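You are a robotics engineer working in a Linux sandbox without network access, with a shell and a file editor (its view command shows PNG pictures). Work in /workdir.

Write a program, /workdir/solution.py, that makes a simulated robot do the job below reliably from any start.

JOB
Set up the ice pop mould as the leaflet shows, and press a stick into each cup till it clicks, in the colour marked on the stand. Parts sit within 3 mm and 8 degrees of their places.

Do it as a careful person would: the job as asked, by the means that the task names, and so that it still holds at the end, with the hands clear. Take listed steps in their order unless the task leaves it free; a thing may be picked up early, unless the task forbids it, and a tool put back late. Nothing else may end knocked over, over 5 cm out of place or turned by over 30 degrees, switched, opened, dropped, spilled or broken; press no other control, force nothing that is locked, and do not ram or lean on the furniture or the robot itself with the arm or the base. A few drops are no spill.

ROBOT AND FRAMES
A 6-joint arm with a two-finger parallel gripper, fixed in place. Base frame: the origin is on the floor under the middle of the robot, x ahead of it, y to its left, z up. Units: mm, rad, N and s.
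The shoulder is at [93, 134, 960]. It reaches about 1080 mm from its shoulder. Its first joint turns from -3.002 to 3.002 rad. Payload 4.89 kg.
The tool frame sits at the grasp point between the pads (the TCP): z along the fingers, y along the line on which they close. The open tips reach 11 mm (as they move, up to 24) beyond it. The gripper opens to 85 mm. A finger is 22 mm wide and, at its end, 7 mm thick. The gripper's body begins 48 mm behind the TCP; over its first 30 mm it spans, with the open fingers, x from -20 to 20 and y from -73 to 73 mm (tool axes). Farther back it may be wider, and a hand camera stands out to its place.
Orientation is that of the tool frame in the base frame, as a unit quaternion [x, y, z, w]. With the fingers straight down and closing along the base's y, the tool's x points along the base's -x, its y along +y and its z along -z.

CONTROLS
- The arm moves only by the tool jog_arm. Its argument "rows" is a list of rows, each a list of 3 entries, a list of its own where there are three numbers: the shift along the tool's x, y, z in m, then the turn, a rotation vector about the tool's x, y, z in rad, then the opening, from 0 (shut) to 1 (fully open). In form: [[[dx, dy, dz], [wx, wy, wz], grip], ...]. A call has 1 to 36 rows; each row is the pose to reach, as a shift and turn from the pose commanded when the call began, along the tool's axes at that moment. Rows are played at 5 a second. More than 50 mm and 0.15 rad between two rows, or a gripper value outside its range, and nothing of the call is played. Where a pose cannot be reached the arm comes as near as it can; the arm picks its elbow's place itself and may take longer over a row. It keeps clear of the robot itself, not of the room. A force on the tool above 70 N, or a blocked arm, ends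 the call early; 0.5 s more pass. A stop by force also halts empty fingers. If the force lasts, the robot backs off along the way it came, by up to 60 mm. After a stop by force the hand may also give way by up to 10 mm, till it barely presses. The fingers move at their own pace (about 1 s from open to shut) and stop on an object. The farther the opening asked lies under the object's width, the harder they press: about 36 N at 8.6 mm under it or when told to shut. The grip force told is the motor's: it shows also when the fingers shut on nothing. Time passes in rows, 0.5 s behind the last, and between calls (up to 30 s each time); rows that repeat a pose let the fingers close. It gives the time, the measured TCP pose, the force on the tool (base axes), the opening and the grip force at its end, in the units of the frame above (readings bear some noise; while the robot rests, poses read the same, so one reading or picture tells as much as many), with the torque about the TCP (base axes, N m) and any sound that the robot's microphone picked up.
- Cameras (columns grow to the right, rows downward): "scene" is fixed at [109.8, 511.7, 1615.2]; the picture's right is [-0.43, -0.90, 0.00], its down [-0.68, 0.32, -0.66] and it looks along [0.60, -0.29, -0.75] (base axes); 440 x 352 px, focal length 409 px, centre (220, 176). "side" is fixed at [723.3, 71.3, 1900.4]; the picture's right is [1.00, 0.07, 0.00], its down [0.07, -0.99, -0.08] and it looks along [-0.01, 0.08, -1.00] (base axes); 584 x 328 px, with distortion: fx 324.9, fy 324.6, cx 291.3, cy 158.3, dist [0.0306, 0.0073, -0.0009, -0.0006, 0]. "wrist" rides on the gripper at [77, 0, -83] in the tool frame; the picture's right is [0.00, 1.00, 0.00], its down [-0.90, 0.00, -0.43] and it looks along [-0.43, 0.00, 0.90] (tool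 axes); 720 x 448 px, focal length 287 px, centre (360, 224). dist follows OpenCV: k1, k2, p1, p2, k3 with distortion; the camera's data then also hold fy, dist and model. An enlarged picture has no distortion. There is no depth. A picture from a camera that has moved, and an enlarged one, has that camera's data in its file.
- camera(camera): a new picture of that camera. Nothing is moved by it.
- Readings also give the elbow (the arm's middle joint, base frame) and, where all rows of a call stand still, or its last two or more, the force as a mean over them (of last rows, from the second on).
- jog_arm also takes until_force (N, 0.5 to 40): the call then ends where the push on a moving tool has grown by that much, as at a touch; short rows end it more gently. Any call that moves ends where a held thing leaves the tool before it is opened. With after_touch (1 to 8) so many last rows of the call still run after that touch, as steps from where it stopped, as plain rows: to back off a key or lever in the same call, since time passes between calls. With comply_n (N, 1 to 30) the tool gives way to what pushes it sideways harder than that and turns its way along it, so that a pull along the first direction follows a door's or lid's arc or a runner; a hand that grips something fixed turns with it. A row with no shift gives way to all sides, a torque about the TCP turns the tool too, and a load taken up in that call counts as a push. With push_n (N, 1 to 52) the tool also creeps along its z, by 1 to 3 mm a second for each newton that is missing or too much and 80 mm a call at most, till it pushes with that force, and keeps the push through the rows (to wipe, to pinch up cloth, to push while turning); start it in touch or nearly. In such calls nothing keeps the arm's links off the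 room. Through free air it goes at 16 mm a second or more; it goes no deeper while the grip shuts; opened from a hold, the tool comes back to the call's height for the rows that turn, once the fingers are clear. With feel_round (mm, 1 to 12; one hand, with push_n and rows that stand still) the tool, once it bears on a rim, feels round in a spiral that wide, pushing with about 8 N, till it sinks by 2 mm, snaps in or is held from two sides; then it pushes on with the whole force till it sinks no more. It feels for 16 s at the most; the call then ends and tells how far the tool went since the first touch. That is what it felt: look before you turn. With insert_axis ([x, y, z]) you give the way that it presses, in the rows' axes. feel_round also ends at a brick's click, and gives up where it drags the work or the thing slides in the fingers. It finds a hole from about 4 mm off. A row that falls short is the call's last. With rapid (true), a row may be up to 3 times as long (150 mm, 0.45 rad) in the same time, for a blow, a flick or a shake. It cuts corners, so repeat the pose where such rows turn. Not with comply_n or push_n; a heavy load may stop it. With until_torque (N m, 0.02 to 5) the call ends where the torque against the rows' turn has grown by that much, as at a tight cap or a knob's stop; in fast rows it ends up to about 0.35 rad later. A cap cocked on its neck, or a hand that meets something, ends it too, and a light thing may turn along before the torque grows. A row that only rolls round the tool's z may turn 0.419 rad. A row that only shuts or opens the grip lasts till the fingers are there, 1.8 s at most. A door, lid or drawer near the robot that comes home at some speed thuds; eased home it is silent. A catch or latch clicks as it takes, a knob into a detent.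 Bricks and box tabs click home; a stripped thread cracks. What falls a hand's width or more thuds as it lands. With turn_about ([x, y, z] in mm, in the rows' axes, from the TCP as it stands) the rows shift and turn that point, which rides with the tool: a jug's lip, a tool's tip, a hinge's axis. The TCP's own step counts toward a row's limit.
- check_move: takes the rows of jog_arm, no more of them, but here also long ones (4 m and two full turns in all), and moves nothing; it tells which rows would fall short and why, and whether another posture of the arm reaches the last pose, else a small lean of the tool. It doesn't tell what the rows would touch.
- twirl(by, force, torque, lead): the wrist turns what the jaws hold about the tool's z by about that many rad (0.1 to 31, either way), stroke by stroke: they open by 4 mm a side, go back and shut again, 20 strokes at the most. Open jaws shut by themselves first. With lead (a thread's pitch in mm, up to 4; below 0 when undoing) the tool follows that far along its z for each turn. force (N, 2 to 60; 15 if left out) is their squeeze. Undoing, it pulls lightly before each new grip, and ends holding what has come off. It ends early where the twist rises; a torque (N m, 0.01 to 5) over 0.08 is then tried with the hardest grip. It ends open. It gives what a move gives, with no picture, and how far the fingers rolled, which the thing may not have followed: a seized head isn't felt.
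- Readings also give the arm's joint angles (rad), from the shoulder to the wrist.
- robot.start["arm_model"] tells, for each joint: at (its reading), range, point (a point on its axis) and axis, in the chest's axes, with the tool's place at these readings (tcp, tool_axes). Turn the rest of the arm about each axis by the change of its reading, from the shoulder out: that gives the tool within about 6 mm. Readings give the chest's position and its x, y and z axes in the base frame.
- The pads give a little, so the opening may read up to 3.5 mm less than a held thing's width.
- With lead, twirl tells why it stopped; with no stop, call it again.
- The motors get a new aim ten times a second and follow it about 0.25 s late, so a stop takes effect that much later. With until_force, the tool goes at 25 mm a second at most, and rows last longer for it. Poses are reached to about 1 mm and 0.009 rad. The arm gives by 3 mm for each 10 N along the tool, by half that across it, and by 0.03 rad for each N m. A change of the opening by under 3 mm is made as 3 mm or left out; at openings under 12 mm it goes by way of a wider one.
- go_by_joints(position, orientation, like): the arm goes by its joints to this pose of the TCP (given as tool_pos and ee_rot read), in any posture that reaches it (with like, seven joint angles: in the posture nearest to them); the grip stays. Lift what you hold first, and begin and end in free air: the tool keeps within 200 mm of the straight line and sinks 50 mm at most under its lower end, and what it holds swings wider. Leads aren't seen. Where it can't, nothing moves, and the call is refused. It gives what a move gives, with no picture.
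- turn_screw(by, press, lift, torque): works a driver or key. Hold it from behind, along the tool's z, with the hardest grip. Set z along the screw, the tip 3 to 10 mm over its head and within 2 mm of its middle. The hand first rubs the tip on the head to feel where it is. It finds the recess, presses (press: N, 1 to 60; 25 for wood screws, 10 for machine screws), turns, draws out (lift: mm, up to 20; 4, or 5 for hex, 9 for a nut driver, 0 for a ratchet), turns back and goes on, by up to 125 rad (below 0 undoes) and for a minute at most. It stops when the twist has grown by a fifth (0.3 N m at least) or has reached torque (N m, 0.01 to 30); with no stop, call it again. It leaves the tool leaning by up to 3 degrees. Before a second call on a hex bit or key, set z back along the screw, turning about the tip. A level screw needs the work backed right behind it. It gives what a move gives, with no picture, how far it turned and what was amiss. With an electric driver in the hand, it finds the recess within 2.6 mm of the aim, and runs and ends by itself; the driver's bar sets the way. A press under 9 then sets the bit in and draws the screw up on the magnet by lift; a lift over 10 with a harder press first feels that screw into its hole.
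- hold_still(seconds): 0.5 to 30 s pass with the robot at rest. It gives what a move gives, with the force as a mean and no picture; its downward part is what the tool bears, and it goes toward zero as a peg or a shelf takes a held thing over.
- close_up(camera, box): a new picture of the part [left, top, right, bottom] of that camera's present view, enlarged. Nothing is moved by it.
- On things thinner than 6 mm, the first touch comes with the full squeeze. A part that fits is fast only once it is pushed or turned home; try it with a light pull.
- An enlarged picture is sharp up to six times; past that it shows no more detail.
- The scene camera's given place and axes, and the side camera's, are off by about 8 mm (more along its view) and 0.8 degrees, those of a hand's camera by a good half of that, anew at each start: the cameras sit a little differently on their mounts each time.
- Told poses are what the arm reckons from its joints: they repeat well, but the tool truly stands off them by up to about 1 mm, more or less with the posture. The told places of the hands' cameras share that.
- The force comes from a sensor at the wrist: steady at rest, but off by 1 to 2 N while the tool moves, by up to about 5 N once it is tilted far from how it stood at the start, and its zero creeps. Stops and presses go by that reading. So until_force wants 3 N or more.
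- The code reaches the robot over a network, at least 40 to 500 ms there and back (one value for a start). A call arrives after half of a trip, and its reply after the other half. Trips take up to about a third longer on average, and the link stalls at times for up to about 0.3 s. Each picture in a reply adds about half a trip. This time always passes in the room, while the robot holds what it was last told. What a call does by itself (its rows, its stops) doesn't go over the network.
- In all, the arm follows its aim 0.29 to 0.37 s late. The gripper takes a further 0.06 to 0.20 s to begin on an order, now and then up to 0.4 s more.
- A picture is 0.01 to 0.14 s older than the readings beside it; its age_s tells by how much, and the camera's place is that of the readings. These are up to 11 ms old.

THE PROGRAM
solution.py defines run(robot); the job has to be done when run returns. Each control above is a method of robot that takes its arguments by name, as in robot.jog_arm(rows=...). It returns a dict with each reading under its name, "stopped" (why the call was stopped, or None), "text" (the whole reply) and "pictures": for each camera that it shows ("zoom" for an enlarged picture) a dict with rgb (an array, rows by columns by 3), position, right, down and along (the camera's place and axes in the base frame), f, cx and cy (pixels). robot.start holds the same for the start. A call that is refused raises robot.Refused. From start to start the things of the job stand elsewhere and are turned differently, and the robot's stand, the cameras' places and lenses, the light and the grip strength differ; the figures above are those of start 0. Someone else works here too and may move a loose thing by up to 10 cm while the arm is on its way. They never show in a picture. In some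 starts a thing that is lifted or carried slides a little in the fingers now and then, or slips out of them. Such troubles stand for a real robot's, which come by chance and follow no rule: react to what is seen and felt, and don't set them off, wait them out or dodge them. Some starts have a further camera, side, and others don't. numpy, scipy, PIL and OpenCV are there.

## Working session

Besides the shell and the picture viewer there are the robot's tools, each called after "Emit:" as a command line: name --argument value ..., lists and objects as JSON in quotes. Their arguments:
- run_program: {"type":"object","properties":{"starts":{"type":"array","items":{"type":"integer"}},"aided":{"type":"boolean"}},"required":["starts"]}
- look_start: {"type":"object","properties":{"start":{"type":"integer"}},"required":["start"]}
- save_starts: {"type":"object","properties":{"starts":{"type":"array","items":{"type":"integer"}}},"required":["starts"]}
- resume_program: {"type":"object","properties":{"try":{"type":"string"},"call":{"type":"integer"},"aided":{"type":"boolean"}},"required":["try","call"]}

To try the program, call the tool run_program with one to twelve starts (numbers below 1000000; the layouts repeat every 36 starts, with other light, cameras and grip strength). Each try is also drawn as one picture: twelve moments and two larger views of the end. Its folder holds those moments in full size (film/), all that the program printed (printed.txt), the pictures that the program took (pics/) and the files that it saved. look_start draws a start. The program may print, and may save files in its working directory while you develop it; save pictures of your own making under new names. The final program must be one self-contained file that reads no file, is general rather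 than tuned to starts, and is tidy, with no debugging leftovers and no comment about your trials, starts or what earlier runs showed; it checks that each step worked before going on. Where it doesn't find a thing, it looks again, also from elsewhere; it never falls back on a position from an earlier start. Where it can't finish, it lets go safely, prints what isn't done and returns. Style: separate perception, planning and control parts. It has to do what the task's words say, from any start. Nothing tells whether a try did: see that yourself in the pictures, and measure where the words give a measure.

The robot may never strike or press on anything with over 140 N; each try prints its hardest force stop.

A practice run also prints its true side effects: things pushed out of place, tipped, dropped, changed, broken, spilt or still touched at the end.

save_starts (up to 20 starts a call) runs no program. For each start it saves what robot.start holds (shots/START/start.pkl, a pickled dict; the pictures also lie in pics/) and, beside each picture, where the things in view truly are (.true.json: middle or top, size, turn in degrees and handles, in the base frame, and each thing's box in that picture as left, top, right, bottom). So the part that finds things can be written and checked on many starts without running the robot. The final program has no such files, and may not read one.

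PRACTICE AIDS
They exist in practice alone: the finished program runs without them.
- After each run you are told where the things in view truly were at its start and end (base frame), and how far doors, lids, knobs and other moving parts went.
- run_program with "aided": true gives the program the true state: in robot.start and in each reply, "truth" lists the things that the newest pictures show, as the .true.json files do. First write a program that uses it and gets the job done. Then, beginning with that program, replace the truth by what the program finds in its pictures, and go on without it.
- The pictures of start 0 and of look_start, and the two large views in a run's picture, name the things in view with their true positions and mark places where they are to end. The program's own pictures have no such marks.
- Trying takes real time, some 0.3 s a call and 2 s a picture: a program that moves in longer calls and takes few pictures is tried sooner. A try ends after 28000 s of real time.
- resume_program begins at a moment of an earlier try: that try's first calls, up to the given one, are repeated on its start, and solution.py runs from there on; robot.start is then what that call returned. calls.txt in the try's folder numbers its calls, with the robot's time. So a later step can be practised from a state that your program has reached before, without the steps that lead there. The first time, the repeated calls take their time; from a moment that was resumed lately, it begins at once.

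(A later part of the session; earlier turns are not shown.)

```bash
cd /workdir && ls && wc -l src/*.py && cat src/g_plan.py
```

```text
bod2.py
build.py
dev.py
dims.py
e1.py
e2.py
e3.py
e4.py
ed.py
kin.py
lay.py
lg.sh
mont.py
p1.py
p2.py
p3.py
pics
rl.py
runs
shots
solution.py
src
src_bak1
src_bak2
src_old1
start0
t1.py
t10.py
t11.py
t12.py
t13.py
t14.py
t15.py
t16.py
t17.py
t18.py
t19.py
t2.py
t20.py
t21.py
t22.py
t3.py
t4.py
t5.py
t6.py
t7.py
t8.py
t_cal.py
t_dbg.py
t_dense.py
t_find.py
t_fing.py
t_grip.py
t_hand.py
t_loc.py
t_plan.py
t_reach.py
t_route.py
t_y.py
tl.py
v
x1.py
x_rail.py
xl.py
xlib.py
   114 src/a_geometry.py
   215 src/b_shapes.py
   278 src/c_fit.py
   258 src/d_find.py
   104 src/e_scene.py
   265 src/f_space.py
   549 src/g_plan.py
   101 src/h_arm.py
    93 src/i_survey.py
   228 src/j_hand.py
    79 src/k_job.py
  2284 total
# ======================================================================================
# Planning: how to take a part
# ======================================================================================

BACK_OFF = 50.0         # the hand comes in, and leaves, along its own axis over this length
PAD_HALF = 11.0
RELEASE_PLAY = 9.0      # the fingers open by this much to let go
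BROAD_GRIP = 14.0       # below this opening, a stick's handle is held by its broad faces
STEEP = rad(35)         # up to this slant, a grip counts as one from above

# For each place of holding, the directions that may come to lie along the closing line, and the widths there.
HANDLE_FLATS = ((Y, 2 * HANDLE_HALF[1]), (X, 2 * HANDLE_HALF[0]))
STEM_FLATS = ((Y, 2 * STEM_HALF[1]), (X, 2 * STEM_HALF[0]))
RAIL_FLATS = ((Y, 2 * RAIL_HALF[1]),)


@dataclasses.dataclass
class Hold:
    """A way to hold a part, in the part's frame."""
    point: tuple
    axes: np.ndarray
    width: float            # of the part between the pads
    depth: float            # how far the finger tips may go beyond the point
    cost: float
    flats: tuple = ()

    @property
    def widest(self):
        """The width between the pads if the part is rolled the worst way."""
        return max(self.width, np.linalg.norm([width for _, width in self.flats]))

    @property
    def narrowest(self):
        return min([self.width] + [width for _, width in self.flats])

    @property
    def shut_width(self):
        """The width at which the fingers come to rest, having turned the part onto its nearest flat."""
        return min(self.flats, key=lambda flat: flat[1] / ((flat[0] @ self.axes[:, 1]) ** 2 + 1e-9),
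                   default=(Y, self.width))[1]

    def settled(self, grip, opening):
        """A part's pose in the tool once the pads have turned it flat between them, and the doubt that is left."""
        flat, width = min(self.flats, key=lambda flat: abs(flat[1] - 1 - opening), default=(Y, np.inf))
        if not -3.5 < opening - width < 1.5:
            return grip, NEAR
        direction, point = grip[:3, :3] @ flat, apply(grip, self.point)
        axis = np.cross(direction, np.copysign(1, direction[1]) * Y)
        swing = turn(unit(axis) * np.arccos(min(abs(direction[1]), 1)))
        return pose(point * (1, 0, 1)) @ swing @ pose(-point) @ grip, np.r_[2.5 - flat, 0.02 + 0.03 * flat]


@dataclasses.dataclass
class Grasp:
    hold: Hold
    tool: np.ndarray
    opening: float          # of the fingers on the way in
    cost: float


def slant_of(grip):
    """The angle between the fingers and a held part's downward axis; grip is its pose in the tool."""
    return np.arccos(np.clip(-grip[2, 2], -1, 1))


def jaw_axes(roll, slant, bank=0.0):
    """Tool axes in a part's frame: closing along heading(roll), and slanted off straight down."""
    approach = np.sin(slant) * np.cross(Z, heading(roll)) - np.cos(slant) * Z
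    return np.column_stack([np.cross(heading(roll), approach), heading(roll), approach]) @ turn(bank * X)[:3, :3]


def rolls_of(part, step):
    """Turns about a part's axis; on a lying part, the first of them is level."""
    level = np.arctan2(part.pose[2, 0], -part.pose[2, 1]) if is_lying(part) else 0.0
    return level + rad(np.arange(0, 360, step))


def rail_holds(part):
    for x, slant, bank, depth in itertools.product((0, -25, 25, -55, 55, -80, 80), range(-50, 51, 10),
                                                   (0, -4, 4, -8, 8), (8.0, 3.5)):
        yield Hold((x, 0, 0), jaw_axes(np.pi / 2, rad(slant), rad(bank)), 2 * RAIL_HALF[1], depth,
                   (x / 45) ** 2 + (bank / 6) ** 2, RAIL_FLATS)


def collar_hold(roll, slant):
    return Hold((0, 0, 77), jaw_axes(roll, slant), 2 * COLLAR_RADIUS, 5.0, 0.0)


def cup_holds(part):
    for roll, slant in itertools.product(rolls_of(part, 15), rad(np.arange(0, 150, 10))):
        if slant < rad(75):
            yield collar_hold(roll, slant)
        if slant > rad(45):
            yield Hold((0, 0, 45), jaw_axes(roll, slant), 29.0, 9.0, 0.5)


def handle_hold(roll, slant, z):
    across = np.abs(heading(roll)[:2])
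    twist = np.arctan2(*across)
    depth = (z - DISC_TOP - 1.5 - PAD_HALF * np.sin(slant)) / max(np.cos(slant), 0.01)
    return Hold((0, 0, z), jaw_axes(roll, slant), 2 * (HANDLE_HALF - 1) @ across + 2, min(depth, 14),
                0.8 * np.sin(2 * twist) ** 2 + 1.2 * np.sin(twist) ** 2 + 0.03 * (z - 20), HANDLE_FLATS)


def end_hold(roll, slant, aside):
    """By the handle's very end, with only one edge of the pads on it."""
    hold = handle_hold(roll, slant, 31)
    outward = hold.axes[:, 0] * np.sign(hold.axes[2, 0])
    return dataclasses.replace(hold, point=hold.point + aside * outward, cost=hold.cost + aside / 4)


def stem_hold(roll, slant, z, depth=7.0):
    across = np.abs(heading(roll)[:2])
    return Hold((0, 0, z), jaw_axes(roll, slant), 2 * STEM_HALF @ across, depth, 2 - z / 50 - across[0] / 2, STEM_FLATS)


def rim_hold(roll, bank=0.0):
    axes = np.column_stack([np.cross(Z, -heading(roll)), Z, -heading(roll)]) @ turn(bank * X)[:3, :3]
    return Hold(DISC_RADIUS * heading(roll) + DISC_TOP / 2 * Z, axes, DISC_TOP, 5.0, 3.5 + 8 * abs(bank))


def stick_holds(part):
    """By the handle; and, only to move a stick that lies badly, by the stem or by the disc's rim."""
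    for roll, slant in itertools.product(rolls_of(part, 15), rad(np.arange(0, 160, 7.5))):
        yield from (handle_hold(roll, slant, z) for z in ((20, 28) if slant < rad(100) else (27,)))
        yield from (stem_hold(roll, slant, z) for z in (-25, -42) if slant > rad(75))
    yield from map(rim_hold, rolls_of(part, 7.5))


def last_resort_holds(part):
    """Closely spaced holds at the outermost places of a stick that is hard to get at."""
    for roll in rolls_of(part, 4):
        yield from (rim_hold(roll, bank) for bank in rad([-16, -12, -8, -4, 4, 8, 12, 16]))
        yield from (stem_hold(roll, slant, z, 5.0) for slant in rad(np.arange(30, 166, 3)) for z in (-47, -55))
        yield from (end_hold(roll, slant, aside) for slant in rad(np.arange(60, 166, 3)) for aside in (0, 4, 8))


HOLDS = dict(rail=rail_holds, cup=cup_holds, stick=stick_holds)


def grasps_on(part, holds):
    """Grasps from above, each as deep as the surface under the part allows. It is hard to see
    how a lying part is rolled, so the fingers had better open for the worst case."""
    grasps = []
    for hold in holds(part):
        point, axes = apply(part.pose, hold.point), part.pose[:3, :3] @ hold.axes
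        if axes[2, 2] > -0.4 or abs(axes[2, 1]) > 0.8:
            continue
        roomy = hold.widest if is_lying(part) else hold.width
        for opening, extra in {hold.width + 7: 2.5, roomy + 7: 0.8, roomy + 14: 0.0}.items():
            corner = PAD_HALF * abs(axes[2, 0]) + (opening / 2 + 7.5) * abs(axes[2, 1])
            depths = {min(hold.depth, (point[2] - floor - 1.8 - corner) / -axes[2, 2]) for floor in (0, BOARD_TOP)}
            for depth in (depth for depth in depths if depth >= 1):
                tool = pose(point + (depth - finger_tip(hold.width)) * axes[:, 2], axes)
                cost = hold.cost + extra + 2 * np.exp(-depth / 3)
                grasps += [Grasp(hold, side, 2 * round(opening / 2), cost) for side in (tool, tool * (-1, -1, 1, 1))]
    return grasps


def followed(grasp, part, before):
    """The tool pose of a grasp that was planned when the part was thought to be at another pose."""
    anchor = np.multiply(grasp.hold.point, (part.kind == "rail", 0, 1))
    old, new = apply(before, anchor), apply(part.pose, anchor)
    if is_lying(part) or part.kind != "stick":
        new[2] = old[2]
    a, b = (T[:2, 2 if is_lying(part) else 0] for T in (before, part.pose))
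    swing = wrap(np.arctan2(b[1], b[0]) - np.arctan2(a[1], a[0]), np.pi)
    return pose(new) @ turn(swing * Z) @ pose(-old) @ grasp.tool


def with_ways_out(tools, lift):
    """For each tool pose: itself, backed off along its axis, and lifted straight up."""
    return np.stack([tools, tools @ shift(z=-BACK_OFF), shift(z=lift) @ tools], axis=1)


@dataclasses.dataclass
class Margins:
    """How near to its limits the arm may go. A plan leaves room for what turns out otherwise."""
    share: float            # of the margins at the joints
    lean: float             # of the fingers, from straight down
    gap: float              # to other things


PLANNED, NEEDED = Margins(1.0, rad(80), 0.8), Margins(0.6, rad(88), -1.2)


def posture_costs(space, stages, margins=PLANNED):
    """The joint angles for sets of tool poses, and what each set costs; inf where out of reach."""
    joints = space.joints(stages.reshape(-1, 4, 4)).reshape(stages.shape[:2] + (6,))
    lean = np.arccos(np.clip(-stages[:, 0, 2, 2], -1, 1))
    costs = (lean / rad(50)) ** 2 + 4 * np.exp(-joints[..., 2].min(1) / 0.25)
    usable = space.allowed(joints, margins.share).all(1) & (np.ptp(joints[..., 5], axis=1) < 1) & (lean < margins.lean)
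    return joints, np.where(usable, costs, np.inf)


def clearance_costs(space, joints, opening, width, bodies, margins=PLANNED):
    """What it costs to pass this near to other things, open on the way in and shut on the way up."""
    there, backed, lifted = np.moveaxis(joints, 1, 0)
    least = np.full(len(joints), FAR)
    for postures, openings in ((there, opening), (there, width), ((2 * there + backed) / 3, opening),
                               (backed, opening), ((there + lifted) / 2, width)):
        left = np.flatnonzero(least > margins.gap)
        gaps = space.gaps(postures[left], np.broadcast_to(openings, len(joints))[left], bodies)
        gaps[:, 0] = np.where(gaps[:, 0] > margins.gap, FAR, -FAR)
        least[left] = np.minimum(least[left], gaps.min(1))
    return np.where(least > margins.gap, 2.5 * np.exp(-(least - 1) / 3.5), np.inf)


def lift_for(part):
    """How far a part has to go straight up to come free."""
    return 70.0 if part.kind == "stick" and not is_lying(part) else 40.0


def usable_grasps(space, part, others, holds, extra_cost=lambda grasp: 0.0):
    """The grasps that the arm can make, the best first."""
    grasps = grasps_on(part, holds)
    for grasp in grasps:
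        grasp.cost += extra_cost(grasp)
    grasps = [grasp for grasp in grasps if np.isfinite(grasp.cost)]
    if not grasps:
        return []
    joints, costs = posture_costs(space, with_ways_out(np.array([grasp.tool for grasp in grasps]), lift_for(part)))
    left = np.flatnonzero(np.isfinite(costs))
    openings, widths = np.array([(grasp.opening, 2 * round(grasp.hold.width / 2)) for grasp in grasps])[left].T
    costs[left] += clearance_costs(space, joints[left], openings, widths, others)
    costs[left] += np.where(space.gaps(joints[left, 0], widths + 4, [part])[:, 2] > 0.3, 0, np.inf)
    for grasp, cost in zip(grasps, costs):
        grasp.cost += cost
    return sorted((grasp for grasp in grasps if np.isfinite(grasp.cost)), key=lambda grasp: grasp.cost)


# ======================================================================================
# Planning: where to put a part
# ======================================================================================

MOST_ATTEMPTS = 10      # moves for one seat


@dataclasses.dataclass(eq=False)
class Seat:
    """A part's place in the mould, and the seats that have to be filled before it."""
    name: str
    kind: str
    place: np.ndarray       # in the stand's frame
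    column: int = None
    supports: tuple = ()
    part: Body = None
    clicked: bool = False
    squared: bool = False   # whether the pads held the stick's handle by its broad faces as it went in
    attempts: int = 0
    setbacks: int = 0

    def _offset(self, part, stand):
        return invert(stand.pose @ self.place) @ part.pose

    def fits(self, part, stand):
        """Whether a part is seen in this place. Pegs, holes and plugs centre it better than it can be
        seen; but a stick turns freely, unless the pads have squared it."""
        off = self._offset(part, stand)
        turned = 0.0 if self.kind == "cup" else abs(wrap(yaw_of(off), np.pi))
        return np.linalg.norm(off[:3, 3]) < 6 and tilt_of(off) < rad(7) and turned < rad(10 if self.squared else 4)

    def harbours(self, part, stand):
        """Whether a stick stands with its stem in this seat's cup."""
        off = self._offset(part, stand)
        return (self.kind == part.kind == "stick" and tilt_of(off) < rad(30) and off[2, 3] < -STICK_TIP - 10
                and np.linalg.norm(apply(off, -off[2, 3] * Z)[:2]) < CUP_BORE)


def leaflet_steps():
    """The seats of the mould, step by step as the leaflet lists them."""
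    rows, columns = (("back", ROW_Y), ("front", -ROW_Y)), list(enumerate(zip(("left", "middle", "right"), CUP_XS)))
    rail_top = WALL_TOP + 2 * RAIL_HALF[2]
    rails = [Seat(f"{row} rail", "rail", shift(0, y, rail_top - RAIL_HALF[2])) for row, y in rows]
    cups = [[Seat(f"{row} {side} cup", "cup", shift(x, y, rail_top - COLLAR_FOOT), column, (rail,))
             for column, (side, x) in columns] for (row, y), rail in zip(rows, rails)]
    sticks = [[Seat(cup.name.replace("cup", "stick"), "stick", cup.place @ shift(z=CUP_HEIGHT), cup.column, (cup,))
               for cup in row] for row in cups]
    return [rails] + cups + sticks


def turned_about(places, count):
    turns = [turn(yaw * Z) for yaw in np.arange(count) * 2 * np.pi / count]
    return np.reshape([place @ each for place in places for each in turns], (-1, 4, 4))


class ToSeat:
    """The goal of putting a part in its place. Loosely, a stick is only stood in its cup, turned
    any way; in place, it stands there already and is only turned and pressed."""

    def __init__(self, seat, stand, loosely=False, in_place=False):
        self.seat, self.stand, self.loosely, self.in_place = seat, stand, loosely, in_place
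        self.lift = dict(rail=26.0, cup=82.0, stick=72.0)[seat.kind]

    @property
    def place(self):
        return self.stand.pose @ self.seat.place

    def suits(self, slant, width):
        """What a grip costs for this goal; inf where it will not do. Held from the side by its
        narrow faces, a stick pivots too easily to be pressed home."""
        if self.seat.kind == "rail":
            return (slant / rad(20)) ** 2
        by_edges = self.seat.kind == "stick" and width > BROAD_GRIP and not self.loosely
        return 2 * (slant / rad(65)) ** 2 if slant < (STEEP if self.in_place or by_edges else rad(77)) else np.inf

    def places(self, grip):
        """Poses at which to let go of the part, and their costs."""
        if self.seat.kind != "cup" and not self.loosely:
            return turned_about([self.place], 2), np.zeros(2)
        drops, costs = ((9, 18, 28), (0, 0.4, 0.8)) if self.loosely else ((0, 3, 6, 9), (0, 0.75, 1.5, 2.25))
        return turned_about([self.place @ shift(z=drop) for drop in drops], 24), np.repeat(costs, 24)


RESTING_TILT = dict(cup=rad(85), stick=rad(107))
FOOTPRINT = dict(cup=60.0, stick=45.0)      # the ground has to be level this far round a part
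RETAKES = dict(cup=[collar_hold(-np.pi / 2, rad(slant)) for slant in (35, 60)],
               stick=[handle_hold(-np.pi / 2, rad(slant), 20) for slant in (55, 72)])


class ToParking:
    """The goal of putting a part down on free ground, so that it is easy to take again."""
    lift = 40.0
    loosely = in_place = False

    def __init__(self, space, scene, part):
        self.space, self.scene, self.part = space, scene, part
        fixtures = [Body("fixtures", FIXTURES, scene.board.pose)] * (part.kind != "rail")
        self.raised = scene.obstacles(part, scene.board) + fixtures

    def suits(self, slant, width):
        return 0.0

    def _grounds(self):
        """The best level spots, each with several headings, and their costs. A good spot is near the
        part, well within reach, and far from other things and from the table's edge."""
        spots = grid((-440, 441), (-135, 226), (0, 1), step=40.0).reshape(-1, 3)
        outside = np.max(np.abs(spots[:, :2] - (0, np.mean(BOARD_Y))) - (BOARD_X[1], np.ptp(BOARD_Y) / 2), axis=1)
        spots[outside < 0, 2] = BOARD_TOP
        spots = apply(self.scene.board.pose, spots[np.abs(outside) > FOOTPRINT[self.part.kind]])
        reach = np.linalg.norm((spots - self.space.shoulder)[:, :2], axis=1)
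        room = np.min([body.gap(spots + 20 * Z) for body in self.raised], axis=0)
        costs = ((90 - room.clip(max=90)) / 25 + (np.maximum(np.abs(reach - 690) - 100, 0) / 50) ** 2
                 + 8 * np.exp(-edge_distance(spots, self.scene.front) / 40)
                 + np.linalg.norm(spots - self.part.middle, axis=1) / 400)
        best = np.argsort(costs)[:12]
        return turned_about([pose(spot) for spot in spots[best]], 12), np.repeat(costs[best], 12)

    def _retaking_costs(self):
        """For each of the grounds, what it costs to take the part that lies there in a way that suits its seat."""
        poses, holds = self._grounds[0] @ self._resting(turn(RESTING_TILT[self.part.kind] * Y)), RETAKES[self.part.kind]
        obstacles, least = self.scene.as_built(self.part), np.full(len(poses), 12.0)
        for hold, side in itertools.product(holds, (1, (-1, -1, 1, 1))):
            tools = poses @ pose(hold.point, hold.axes) @ shift(z=3 - finger_tip(hold.width)) * side
            joints, costs = posture_costs(self.space, with_ways_out(tools, self.lift))
            left = np.flatnonzero(costs < least)
            costs[left] += clearance_costs(self.space, joints[left], hold.widest + 14, hold.width, obstacles)
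            least = np.minimum(least, costs)
        return least

    def _resting(self, turned):
        return shift(z=-apply(turned, self.part.shape.corners)[:, 2].min()) @ turned

    def places(self, grip):
        """Poses at which to let go of the part, and their costs. A rail goes onto a pair of rests."""
        kind = self.part.kind
        if kind == "rail":
            poses, costs = turned_about([self.scene.board.pose @ start for start in RAIL_STARTS], 2), np.zeros(4)
        elif kind == "cup" and slant_of(grip) < rad(65):
            poses, costs = self._grounds
        else:
            rolled = turn(RESTING_TILT[kind] * Y) @ turned_about([np.eye(4)], 72)
            poses = self._grounds[0] @ self._resting(rolled[np.argmin((rolled @ invert(grip))[:, 2, 2])])
            costs = self._grounds[1] + self._retaking_costs
        balls = LOAD_BALLS[kind]
        clear = ball_gaps(apply(poses, balls[:, :3]), balls[:, 3], self.raised).min(1) > 8
        return np.concatenate([poses[clear], shift(z=5) @ poses[clear]]), np.r_[costs[clear], costs[clear] + 2]


@dataclasses.dataclass
class Placing:
    goal: object
    part: np.ndarray        # the part's pose when it is let go
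    tool: np.ndarray
    cost: float


def load_of(part, grip):
    """A held part as balls in the tool frame."""
    balls = LOAD_BALLS[part.kind]
    return np.column_stack([apply(grip, balls[:, :3]), balls[:, 3]])


def placings(space, part, grip, width, goal, others, hand, margins=PLANNED):
    """The ways to let go of a held part at its goal, the best first. Short ways from the hand are preferred."""
    poses, costs = goal.places(grip)
    if not len(poses):
        return []
    tools = poses @ invert(grip)
    joints, posture = posture_costs(space, with_ways_out(tools, goal.lift), margins)
    way = np.abs(joints[:, 2] - space.joints(hand)).max(1)
    costs = costs + posture + np.nan_to_num((0.6 if part.kind == "rail" else 0.2) * way + 0.4 * np.minimum(way / 0.15, 1))
    if goal.in_place:
        costs[way > 2] = np.inf
    left = np.flatnonzero(np.isfinite(costs))
    costs[left] += clearance_costs(space, joints[left], width + RELEASE_PLAY, width, others, margins)
    return [Placing(goal, poses[i], tools[i], costs[i]) for i in np.argsort(costs) if np.isfinite(costs[i])]


# ======================================================================================
# Planning: the next move
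# ======================================================================================

PARKING_COST = dict(rail=3.5, cup=9.0, stick=9.0)


def hides_stem(grip):
    """Whether a held stick's disc hides its stem from the hand's camera."""
    eye = apply(invert(grip), CAMERA_IN_TOOL[:3, 3])
    return np.linalg.norm(eye[:2]) * STICK_TIP / (STICK_TIP - eye[2]) < DISC_RADIUS + 2


@dataclasses.dataclass
class Move:
    part: Body
    grasp: Grasp
    grip: np.ndarray        # the part's pose in the tool, as expected
    placing: Placing

    @property
    def goal(self):
        return self.placing.goal

    @property
    def cost(self):
        return self.grasp.cost + self.placing.cost


class Planner:
    """Chooses the moves that build the mould, in the leaflet's order."""

    def __init__(self, space, scene, steps):
        self.space, self.scene, self.steps = space, scene, steps
        self.within_reach = set()       # sticks that can still be taken when the mould is built
        self.failed = []                # tool poses of grasps that led to a setback

    def open_seats(self):
        """The empty seats of the earliest step that is not done."""
        for step in self.steps:
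            seats = [seat for seat in step if not seat.part and seat.attempts < MOST_ATTEMPTS
                     and all(support.part for support in seat.supports)]
            if seats:
                return sorted(seats, key=lambda seat: seat.setbacks // 2)
        return []

    def next_move(self, hand):
        """The seat to work for and the move to make, or None."""
        seats = self.open_seats()
        for seat in seats:
            move = self._fetching(hand) if seat is seats[0] else None
            move = move or self._toward(seat, hand)
            if move:
                return seat, move
        return None

    def _fetching(self, hand):
        """A move that brings a stick nearer while the growing mould does not yet bar the way to it."""
        scene = self.scene
        for part in scene.loose:
            if part.kind != "stick" or part in self.within_reach or part.parkings > 2 or self._harbour(part):
                continue
            grasps = usable_grasps(self.space, part, scene.as_built(*scene.loose), stick_holds)
            if grasps and grasps[0].cost < 9:
                self.within_reach.add(part)
                continue
            move = self._best_move(part, ToParking(self.space, scene, part), hand)
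            if move and not (grasps and grasps[0].cost < move.grasp.cost + 1.5):
                return move
        return None

    def _harbour(self, part):
        return next((seat for seat in self.scene.seats if seat.harbours(part, self.scene.stand)), None)

    def _belongs(self, part, seat):
        return part.kind == seat.kind and (part.kind != "stick" or part.tint == self.scene.marks[seat.column])

    def _is_stray(self, part):
        """Whether a loose part lies on the mould, other than as a stick in a cup of its colour."""
        seat, (x, y, _) = self._harbour(part), apply(invert(self.scene.stand.pose), part.middle)
        return abs(x) < 110 and abs(y) < 66 and not (seat and self._belongs(part, seat))

    def _toward(self, seat, hand):
        """The move that leaves the least to do for this seat. What lies astray on the mould goes first."""
        loose = sorted(self.scene.loose, key=lambda part: (is_lying(part), np.linalg.norm(part.pose[:2, 3])))
        parts = [part for part in loose if self._belongs(part, seat)]
        move = self._best_of(filter(self._is_stray, loose), seat, hand)
        for part in parts:
            if self._harbour(part) is seat:
                return move or self._best_move(part, ToSeat(seat, self.scene.stand, in_place=True), hand)
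        return move or self._best_of((part for part in parts if not self._harbour(part)), seat, hand)

    def _best_of(self, parts, seat, hand):
        """The best move for one of the first few parts that can be moved, counting the moves that are left to do."""
        stand, best, least = self.scene.stand, None, np.inf
        for number, part in enumerate(parts):
            if best and number >= 2:
                break
            goals = [(ToSeat(seat, stand), 0.0)] + [(ToSeat(seat, stand, loosely=True), 3.0)] * (part.kind == "stick")
            goals *= self._belongs(part, seat)
            goals += [(ToParking(self.space, self.scene, part), PARKING_COST[part.kind] + 5 * part.parkings)]
            for goal, rest in goals:
                move = self._best_move(part, goal, hand) if rest + 1.5 < least else None
                if move and move.cost + rest < least:
                    best, least = move, move.cost + rest
        return best

    def _best_move(self, part, goal, hand):
        """The best way in which a part can be brought to a goal, or None."""
        def extra_cost(grasp):
            failures = sum(alike(grasp.tool, tool, 25, 0.25) for tool in self.failed)
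            blind = part.kind == "stick" and not goal.in_place and hides_stem(invert(grasp.tool) @ part.pose)
            return goal.suits(slant_of(grasp.hold.axes), grasp.hold.shut_width) + 2.5 * failures + blind

        others, moves, tried = self.scene.obstacles(part), [], []
        grasps = usable_grasps(self.space, part, others, HOLDS[part.kind], extra_cost)
        if not grasps and part.kind == "stick" and isinstance(goal, ToParking):
            grasps = usable_grasps(self.space, part, others, last_resort_holds, extra_cost)
        for grasp in grasps:
            width = grasp.hold.shut_width
            grip, _ = grasp.hold.settled(invert(grasp.tool) @ part.pose, width)
            if any(alike(grip, other, 3, 0.05) for other in tried):
                continue
            tried.append(grip)
            found = placings(self.space, part, grip, width, goal, others, grasp.tool)
            moves += [Move(part, grasp, grip, placing) for placing in found[:1]]
            if len(moves) >= 6 or len(tried) >= 60:
                break
        return next((move for move in sorted(moves, key=lambda move: move.cost) if self._passable(move, hand)), None)

    def _passable(self, move, hand):
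        """Whether there are clear ways to the part, and on with it to its goal."""
        grasp, part, route = move.grasp, move.part, self.space.route
        if route(hand, grasp.tool @ shift(z=-BACK_OFF), grasp.opening, self.scene.obstacles()) is None:
            return False
        return move.goal.in_place or route(
            shift(z=lift_for(part)) @ grasp.tool, shift(z=move.goal.lift) @ move.placing.tool, grasp.hold.width,
            self.scene.obstacles(part), load_of(part, move.grip)) is not None
```

```bash
cd /workdir && cat t22.py && cat t21.py && cat rl.py && cat build.py
```

```text
exec(open('/workdir/rl.py').read())
run='026_start68'; job=job_at(run,63); sc=job.scene; sp=job.space; pl=job.planner
part=[p for p in sc.loose if p.kind=='rail'][0]; others=sc.obstacles(part)
def holds(part):
    for x, slant, bank, depth in itertools.product((-55,-68,-80,-92,-100,55,68,80,92,100), range(-60, 61, 5),(0, -4, 4, -8, 8,-12,12,-16,16,-20,20), (8.0, 3.5)):
        yield Hold((x, 0, 0), jaw_axes(np.pi / 2, rad(slant), rad(bank)), 2 * RAIL_HALF[1], depth, (x / 45) ** 2 + (bank / 6) ** 2, RAIL_FLATS)
def d(g):
    a=g.hold.axes; return 'x%d slant %.0f bank %.0f op %d c %.1f'%(g.hold.point[0],np.degrees(np.arctan2(a[0,2],-a[2,2])),np.degrees(np.arcsin(a[1,2])),g.opening,g.cost)
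print('without rail',[d(g) for g in usable_grasps(sp,part,sc.obstacles(part,*sc.seated),rail_holds)[:4]])
t=time.time(); us=usable_grasps(sp,part,others,holds); print(len(us),time.time()-t); seat=sc.seats[1]
for g in us[:14]:
    grip,_=g.hold.settled(invert(g.tool)@part.pose,44); print(d(g),sp.gaps(sp.joints(g.tool),g.opening,others).min().round(1),[len(placings(sp,part,grip,44,goal,others,g.tool)) for goal in (ToSeat(seat,sc.stand),ToParking(sp,sc,part))])
exec(open('/workdir/rl.py').read())
run='025_start45'; R=rec(run); job=job_at(run,485); part=job.scene.loose[0]
print(show(part),apply(part.pose,[(0,0,STICK_TIP),(0,0,HANDLE_TOP)]),'shoulder',job.space.shoulder)
vs=[view_at(run,r['n'],job) for r in R['rec'] if r['name']=='camera' and r['n']>440]
vs=[v for v in vs if v.sight(part.middle[None],v.depths(()),30)[1][0]]
vs.sort(key=lambda v:np.linalg.norm(v.camera[:3,3]-part.middle))
cv2.imwrite('/tmp/a.png',bright(np.hstack([draw(v,[part],scale=3,crop=(part.middle,75),others=job.scene.things(part)) for v in vs[:5:2]])))
# load recorded runs
exec(open('/workdir/tl.py').read())
_d=open('/workdir/dev.py').read(); exec(_d[_d.index('def _bodies'):_d.index('class Recorder')])
class FakeRobot:
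    Refused=Exception
    def __init__(s,start): s.start=start
_R={}
def rec(run):
    run=glob.glob('/workdir/runs/%03d_*'%run)[0] if isinstance(run,int) else (run if '/' in run else '/workdir/runs/'+run)
    if run not in _R: _R[run]=pickle.load(open(run+'/rec.pkl','rb'))
    return _R[run]
def job_at(run,n):
    R=rec(run); job=Job(FakeRobot(R['start'])); e=[r for r in R['rec'] if r['n']==n]
    st=e[0]['state'] if e and e[0]['state'] else R['states'].get(n) or R['final']
    load_state(job,st); return job
def view_at(run,n,job=None):
    R=rec(run); job=job or job_at(run,n); e=[r for r in R['rec'] if r['n']==n][0]; prev=[r for r in R['rec'] if r['n']<n and 'opening' in r['reply']]
    p=dict(e['reply']['pictures']['wrist']); p['rgb']=cv2.imdecode(p['rgb'],1)
    v=View(p,job.space.frame,job.arm.lens,prev[-1]['reply']['opening'] if prev else 85); v.truth=e['reply'].get('truth'); return v
def truth(v,job,name):
    F=invert(job.space.frame)
    return [(t['name'],apply(F,t['centre']).round(1),t['yaw'],t['tilt']) for t in v.truth or [] if name in t['name']]
def bright(im,g=0.7): return (255*(im/255.)**g).astype('u1')
# usage: build.py [dev [run call]]
import sys,glob
s='\n\n\n'.join(open(f).read().strip('\n') for f in sorted(glob.glob('/workdir/src/*.py')))+'\n'
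if 'dev' in sys.argv:
    d=open('/workdir/dev.py').read()
    if len(sys.argv)>3: d=d.replace('RESUME = None','RESUME = (%r, %d)'%(sys.argv[2],int(sys.argv[3])))
    s+=d
    if len(sys.argv)>4: s+=open(sys.argv[4]).read()
compile(s,'solution.py','exec'); open('/workdir/solution.py','w').write(s); print(len(s.split('\n')),'lines')
```

```bash
cd /workdir && cat src/j_hand.py src/k_job.py src/h_arm.py
```

```text
# ======================================================================================
# Control: taking and placing
# ======================================================================================

CLEAR_HEIGHT = 190.0
TOUCH = 5.0                                         # N; the push that counts as a touch
STEM_DRAG = 18.0                                    # N; more than the drag of a stem going into its cup
PRESS_FORCES = (14.0, 24.0, 34.0, 42.0)             # N
SURE_PRESS = 36.0                                   # N; more than any push fit needs
SQUEEZE = dict(rail=7.0, cup=4.0, stick=30.0)       # the opening asked lies this far under the width
PLAY = dict(rail=3.0, cup=4.0, stick=46.0)          # first touched lower than this, a part has found its place


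class Hand:
    """Picks parts up and puts them down, checking each step by sight and touch."""

    def __init__(self, arm, scene):
        self.arm, self.space, self.scene = arm, arm.space, scene
        self.held = self.grip = None    # the part in the fingers, and its pose in the tool frame
        self.grip_doubt = NEAR
        self.lifted_from = None         # the tool's pose before the lift, while the part hangs free

    def make(self, move, wary):
        """Carries a move out. If wary, it first makes sure of the things round the part, too."""
        self._take(move.part, move.grasp, wary)
        self.arm.latched = move.goal.in_place and move.goal.seat.clicked
        if not move.goal.in_place:
            self._lift()
            self._measure_grip(self.arm.look())
        self._put(move.goal)

    def put_away(self):
        """Lets go of whatever is still held, on free ground or where it came from, and rises."""
        if self.lifted_from is not None and self.arm.holding:
            with contextlib.suppress(Setback):
                self._put(ToParking(self.space, self.scene, self.held))
        if self.lifted_from is not None and self.arm.holding:
            with contextlib.suppress(Setback):
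                self._go(shift(z=lift_for(self.held) + 10) @ self.lifted_from)
            self.arm.move(shift(z=self.lifted_from[2, 3] - self.arm.pose[2, 3]) @ self.arm.pose, until_force=TOUCH)
        if self.held and self.arm.holding:
            self._let_go()
        self.held = self.lifted_from = None
        self._rise()

    def _go(self, tool):
        """Travels to a pose by a clear way."""
        way = self._way_to(tool)
        path = self.space.carrying_route(*way, self.scene.front) if self.held else self.space.route(*way)
        if path is None:
            raise Setback("there is no clear way")
        if not self.arm.follow(path, CARRY_STEP if self.held else TRAVEL_STEP):
            raise Setback("the move was cut short")

    def _way_to(self, tool):
        """What has to be known to find a route from here."""
        load = load_of(self.held, self.grip) if self.held else None
        return self.arm.pose, tool, self.arm.opening, self.scene.obstacles(self.held), load

    def _rise(self):
        """Brings the empty hand up, clear of all the work."""
        joints = self.space.raised(self.arm.pose, CLEAR_HEIGHT)
        if joints is not None and self.arm.pose[2, 3] < CLEAR_HEIGHT - 5:
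            tool = self.space.tools(joints)[0]
            try:
                self._go(tool)
            except Setback:
                self.arm.move(tool, until_force=2 * TOUCH)

    def _take(self, part, grasp, wary):
        """Shuts the fingers on a part."""
        self.arm.set_opening(grasp.opening)
        self._go(grasp.tool @ shift(z=-BACK_OFF))
        tool = self._aim_at(part, grasp, wary)
        self.arm.move(tool @ shift(z=-BACK_OFF + 5))
        if not self.arm.move(tool, until_force=TOUCH):
            if distance(self.arm.pose, tool) > min(4, grasp.hold.depth - 2):
                self.arm.move(tool @ shift(z=-BACK_OFF))
                raise Setback(f"the fingers met something on the way to a {part.kind}")
            self.arm.move(shift(z=0.8) @ self.arm.pose)
        self.arm.set_opening(max(grasp.hold.width - SQUEEZE[part.kind], 0))
        self.held, self.grip = part, invert(self.arm.pose) @ part.pose
        if not self.arm.holding or self.arm.opening < grasp.hold.narrowest - 4:
            self._let_go(grasp.opening)
            raise Setback(f"the fingers shut beside a {part.kind}")
        self.grip, self.grip_doubt = grasp.hold.settled(self.grip, self.arm.opening)

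    def _aim_at(self, part, grasp, wary):
        """Looks at the part from close by, and lets the planned grasp follow it."""
        scene, before, views, others = self.scene, part.pose, [self.arm.look()], self.scene.things(part)
        if not confirm(views, part, others, NEAR, nearby(views, part, others)):
            raise Setback(f"a {part.kind} is not where it was seen")
        if wary and any(is_missing(views, other, scene.things(other)) for other in scene.loose
                        if other is not part and distance(other.pose, grasp.tool) < 250):
            raise Setback("something near has been moved")
        tool = followed(grasp, part, before)
        if not alike(tool, grasp.tool, 8, rad(15)):
            raise SecondThought(f"the {part.kind} lies otherwise than it seemed")
        return tool

    def _lift(self):
        start = self.arm.pose
        if not self.arm.move(shift(z=lift_for(self.held)) @ start, rest=2, until_force=2 * TOUCH):
            if self.arm.holding:
                self.arm.move(start, until_force=TOUCH)
            raise Setback(f"a {self.held.kind} did not come up")
        self.lifted_from = start

    def _measure_grip(self, view):
        """Finds how the part sits in the fingers, also after it has slid."""
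        part, others = self.held, self.scene.things(self.held)
        part.pose = view.tool @ self.grip
        if not confirm([view], part, others, self.grip_doubt, nearby([view], part, others, view.tool[:3, 1])):
            raise Setback(f"the {part.kind} is not seen in the fingers")
        self.grip = invert(view.tool) @ part.pose

    def _placings(self, goal):
        return placings(self.space, self.held, self.grip, self.arm.opening, goal,
                        self.scene.obstacles(self.held), self.arm.pose, NEEDED)

    def _choose_placing(self, goal):
        """The best way to the goal for the part as it is held, or else to a goal on the way there."""
        goals = [goal] if np.isfinite(goal.suits(slant_of(self.grip), self.arm.opening)) else []
        if isinstance(goal, ToSeat):
            goals += [ToSeat(goal.seat, goal.stand, loosely=True)] * (self.held.kind == "stick")
            goals += [ToParking(self.space, self.scene, self.held)]
        for option in goals:
            for placing in self._placings(option)[:8]:
                if self.space.route(*self._way_to(shift(z=option.lift) @ placing.tool)) is not None:
                    return placing
        raise Setback(f"the {self.held.kind} cannot be put down as it is held")

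    def _hover(self, goal):
        """Brings the held part over its goal, and corrects by sight till it hangs right."""
        for attempt in range(6):
            placing = self._choose_placing(goal)
            goal, above = placing.goal, shift(z=placing.goal.lift) @ placing.tool
            if attempt and alike(self.arm.pose, above, 5, 0.05):
                return placing
            self._go(above)
            view = self.arm.look()
            self._measure_grip(view)
            trust = 0.0 if self.held.kind == "rail" else 0.5    # a rail hides most of the stand
            if isinstance(goal, ToSeat) and not self.scene.follow_mould(view, trust):
                raise Setback("the stand is not where it was seen")
        raise Setback(f"the {self.held.kind} keeps shifting in the fingers")

    def _has_sunk(self, placing):
        """Whether the held part is low enough to have found its place."""
        goal, play = placing.goal, 20.0
        if isinstance(goal, ToSeat):
            play = PLAY[self.held.kind] - goal.loosely * (placing.part[2, 3] - goal.place[2, 3])
        return self.arm.pose[2, 3] - placing.tool[2, 3] < play

    def _feel_for_pegs(self, placing):
        """A rail has little play on its pegs. If it rests on them, it is pressed a little, and then moved about."""
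        if self.arm.holding and not self._has_sunk(placing):
            self.arm.move(shift(z=-1.5) @ placing.tool, step=2.0, until_force=2 * TOUCH)
        if self.arm.holding and not self._has_sunk(placing):
            self.arm.feel_down()

    def _lower(self, goal):
        """Lowers the held part till it has found its place; after a miss it looks and tries again."""
        for _ in range(4):
            placing = self._hover(goal)
            goal, above = placing.goal, shift(z=placing.goal.lift) @ placing.tool
            self.arm.move(above, rest=1)
            self.arm.move(shift(z=-1.5) @ placing.tool, step=5.0, until_force=TOUCH)
            if self.held.kind == "rail":
                self._feel_for_pegs(placing)
            if not self.arm.holding:
                raise Setback(f"the {self.held.kind} slipped out")
            if self._has_sunk(placing):
                self.lifted_from = None
                return placing
            self.arm.move(shift(z=above[2, 3] - self.arm.pose[2, 3]) @ self.arm.pose, rest=2)
        raise Setback(f"the {self.held.kind} does not go into its place")

    def _set_straight(self, goal):
        """Turns a stick that stands in its cup upright and the right way round, at its present height."""
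        found = self._placings(goal)
        if not found:
            raise Setback("the stick cannot be turned as it is held")
        now = self.arm.pose @ self.grip
        way = step_between(now, shift(z=max(now[2, 3] - found[0].part[2, 3], 0)) @ found[0].part)
        path = [now @ nudge(share * way) @ invert(self.grip) for share in np.linspace(0, 1, 20)]
        if not self.arm.play(paced(path, 3.0), rest=1):
            raise Setback("the stick does not turn")
        return found[0]

    def _push_in(self, placing):
        """Pushes a stick into its cup and then, unless it is to stay loose, harder and harder till it clicks.
        The hardest pushes are kept for a grip from above; from the side, the stick would pivot in the fingers."""
        arm, tool, goal = self.arm, placing.tool, placing.goal
        if arm.pose[2, 3] > tool[2, 3] + 4:
            arm.move(tool, step=5.0, until_force=STEM_DRAG)
        for force in PRESS_FORCES[:0 if goal.loosely else 2 if slant_of(self.grip) > STEEP else None]:
            if not arm.latched:
                arm.move(shift(z=-0.5 * force) @ tool, step=2.0, until_force=float(np.clip(force - arm.push, 3, 40)))
        arm.latched |= arm.push > SURE_PRESS
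        goal.seat.squared = not goal.loosely and arm.opening < BROAD_GRIP
        arm.ease()

    def _let_go(self, opening=None):
        self.held.pose = self.arm.pose @ self.grip
        self.held = self.lifted_from = None
        self.arm.set_opening(opening or self.arm.opening + RELEASE_PLAY)
        self.arm.move(self.arm.pose @ shift(z=-BACK_OFF), rest=2, until_force=2 * TOUCH)

    def _put(self, goal):
        """Puts the held part down, and makes sure that it is there."""
        part, scene = self.held, self.scene
        placing = self._set_straight(goal) if goal.in_place else self._lower(goal)
        goal, seating = placing.goal, isinstance(placing.goal, ToSeat)
        if seating and part.kind == "stick":
            self._push_in(placing)
        self._let_go()
        views, others = [self.arm.look()], scene.things(part)
        guesses = nearby(views, part, others)
        if seating:
            goal.seat.clicked = self.arm.latched
            guesses = itertools.chain([pose(goal.place[:3, 3], axes_from(Z, part.pose[:3, 0]))], guesses)
        if not confirm(views, part, others, NEAR, guesses):
            raise Setback(f"the {part.kind} is not seen where it was put")
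        if seating and goal.seat.fits(part, scene.stand) and (part.kind != "stick" or goal.seat.clicked):
            scene.put_in(part, goal.seat)
            scene.follow_mould(views[0])
        self._rise()
# ======================================================================================
# Control: the job
# ======================================================================================

MOST_SURVEYS = 3        # in a row, for a part that is not found or cannot be reached


class Job:
    """Works through the leaflet's steps. After any setback it looks again and plans anew."""

    def __init__(self, robot):
        self.robot, self.space = robot, Space(robot.start)
        self.arm = Arm(robot, self.space)
        self.surveyor = Surveyor(self.arm)
        self.steps = leaflet_steps()
        self.seats = [seat for step in self.steps for seat in step]
        self.scene = self.hand = self.planner = None
        self.surveys = 0                # since the latest move

    def begin(self):
        self.scene = self.surveyor.first_survey(self.seats)
        self.hand = Hand(self.arm, self.scene)
        self.planner = Planner(self.space, self.scene, self.steps)
        self.surveys = 1

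    def survey(self):
        self.surveyor.survey(self.scene)
        self.surveys += 1

    def advance(self, seat, move):
        """Makes one move toward filling the seat."""
        seat.attempts += 1
        move.part.parkings += isinstance(move.goal, ToParking)
        self.surveys = 0
        try:
            self.hand.make(move, wary=seat.setbacks < 2)
        except SecondThought:
            pass
        except (Setback, self.robot.Refused) as setback:
            print(f"{seat.name}: {setback}")
            seat.setbacks += 1
            self.planner.failed.append(move.grasp.tool)
            self.hand.put_away()
            self.survey()

    def work(self):
        """Fills the seats. The work is looked over before the first stick goes in, and at the end."""
        sticks_begun = False
        while (seats := self.planner.open_seats()) or not self.surveys:
            if not self.surveys and (not seats or seats[0].kind == "stick" and not sticks_begun):
                self.survey()
                continue
            sticks_begun |= seats[0].kind == "stick"
            choice = self.planner.next_move(self.arm.pose)
            if choice:
                self.advance(*choice)
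            elif self.surveys < MOST_SURVEYS:
                self.survey()
            else:
                for seat in seats:
                    print(f"{seat.name}: no way is found to bring a part there")
                    seat.attempts = MOST_ATTEMPTS

    def run(self):
        try:
            if not self.scene:
                self.begin()
            self.work()
        except Exception as error:      # whatever has gone wrong, the hand has to end empty and clear
            print(f"The job is given up: {error}")
            if self.hand:
                    self.hand.put_away()
        left = [seat.name for seat in self.seats if not seat.part]
        print(f"Not done: {', '.join(left)}." if left else "The mould is set up.")


def run(robot):
    Job(robot).run()
# ======================================================================================
# Control: the arm
# ======================================================================================

class Setback(Exception):
    """A step did not work out; the job looks again and plans anew."""


class SecondThought(Setback):
    """A close look has shown a part otherwise than was planned for; a new plan is enough."""


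MAX_ROWS = 36


class Arm:
    """Moves the arm, works the gripper and takes pictures. Poses are in the board's frame."""

    def __init__(self, robot, space):
        self.robot, self.space, self.lens = robot, space, Lens()
        self.reply = robot.start
        self.asked_opening = FULL_OPENING
        self.aim = self._reading()      # the commanded pose, in the base frame
        self.error = np.eye(4)          # how the tool stood off its aim at the latest picture
        self.latched = False            # whether a push fit was last heard going home, or coming out

    def _listen(self, reply):
        for sound in str(reply.get("heard")).lower().split(","):
            self.latched = "click" in sound or "snap" in sound or (self.latched and "pop" not in sound)
        return reply

    def _reading(self):
        return pose(self.reply["tool_pos"], Rotation.from_quat(self.reply["ee_rot"]).as_matrix())

    @property
    def pose(self):
        """Where the tool is meant to be."""
        return invert(self.space.frame) @ self.aim @ self.error

    @property
    def opening(self):
        return self.reply["opening"]

    @property
    def holding(self):
        return self.opening > self.asked_opening + 1.2

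    @property
    def push(self):
        """How hard the tool presses down."""
        return self.reply["ft_force"][2]

    def _row(self, step):
        return [(step[:3] / 1000).tolist(), step[3:].tolist(), float(np.clip(self.asked_opening / FULL_OPENING, 0, 1))]

    def play(self, tools, rest=0, **options):
        """Sends one row for each pose, then rests; tells whether all rows were played."""
        aims = [self.space.frame @ tool @ invert(self.error) for tool in list(tools) + [tools[-1]] * rest]
        for first in range(0, len(aims), MAX_ROWS):
            batch = aims[first:first + MAX_ROWS]
            rows = [self._row(step_between(self.aim, aim)) for aim in batch]
            self.reply = self._listen(self.robot.jog_arm(rows=rows, **options))
            if self.reply["stopped"] and "until_force" in options:
                way, gone = step_between(self.aim, batch[-1]), step_between(self.aim, self._reading())
                self.aim = self.aim @ nudge(way * (gone[:3] @ way[:3]) / max(way[:3] @ way[:3], 1.0))
                return False
            if self.reply["stopped"] or distance(self._reading(), batch[-1]) > 15:
                self.aim, self.error = self._reading(), np.eye(4)
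                return False
            self.aim = batch[-1]
        return True

    def follow(self, path, step=TRAVEL_STEP):
        self.error = np.eye(4)
        return self.play(paced([self.pose] + list(path[1:]), step), rest=2)

    def move(self, tool, step=15.0, rest=0, **options):
        """A straight move."""
        return self.play(paced([self.pose, tool], step), rest, **options)

    def feel_down(self):
        """Presses down lightly and feels round in a small spiral till the held part sinks into its place."""
        self.reply = self.robot.jog_arm(rows=[self._row(np.zeros(6))] * 5, push_n=8, feel_round=4,
                                        insert_axis=(-self.aim[2, :3]).tolist())
        self.aim, self.error = self._reading(), np.eye(4)

    def ease(self):
        """Stops pressing down, without leaving the place."""
        held_back = self._reading()[2, 3] - self.aim[2, 3]
        if held_back > 1:
            self.move(shift(z=held_back) @ self.pose, rest=1)

    def set_opening(self, opening):
        self.asked_opening = opening
        self.play([self.pose], rest=2)

    def look(self):
        picture = self._listen(self.robot.camera(camera="wrist"))["pictures"]["wrist"]
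        view = View(picture, self.space.frame, self.lens, self.opening)
        self.error = invert(self.aim) @ self.space.frame @ view.tool
        return view
```

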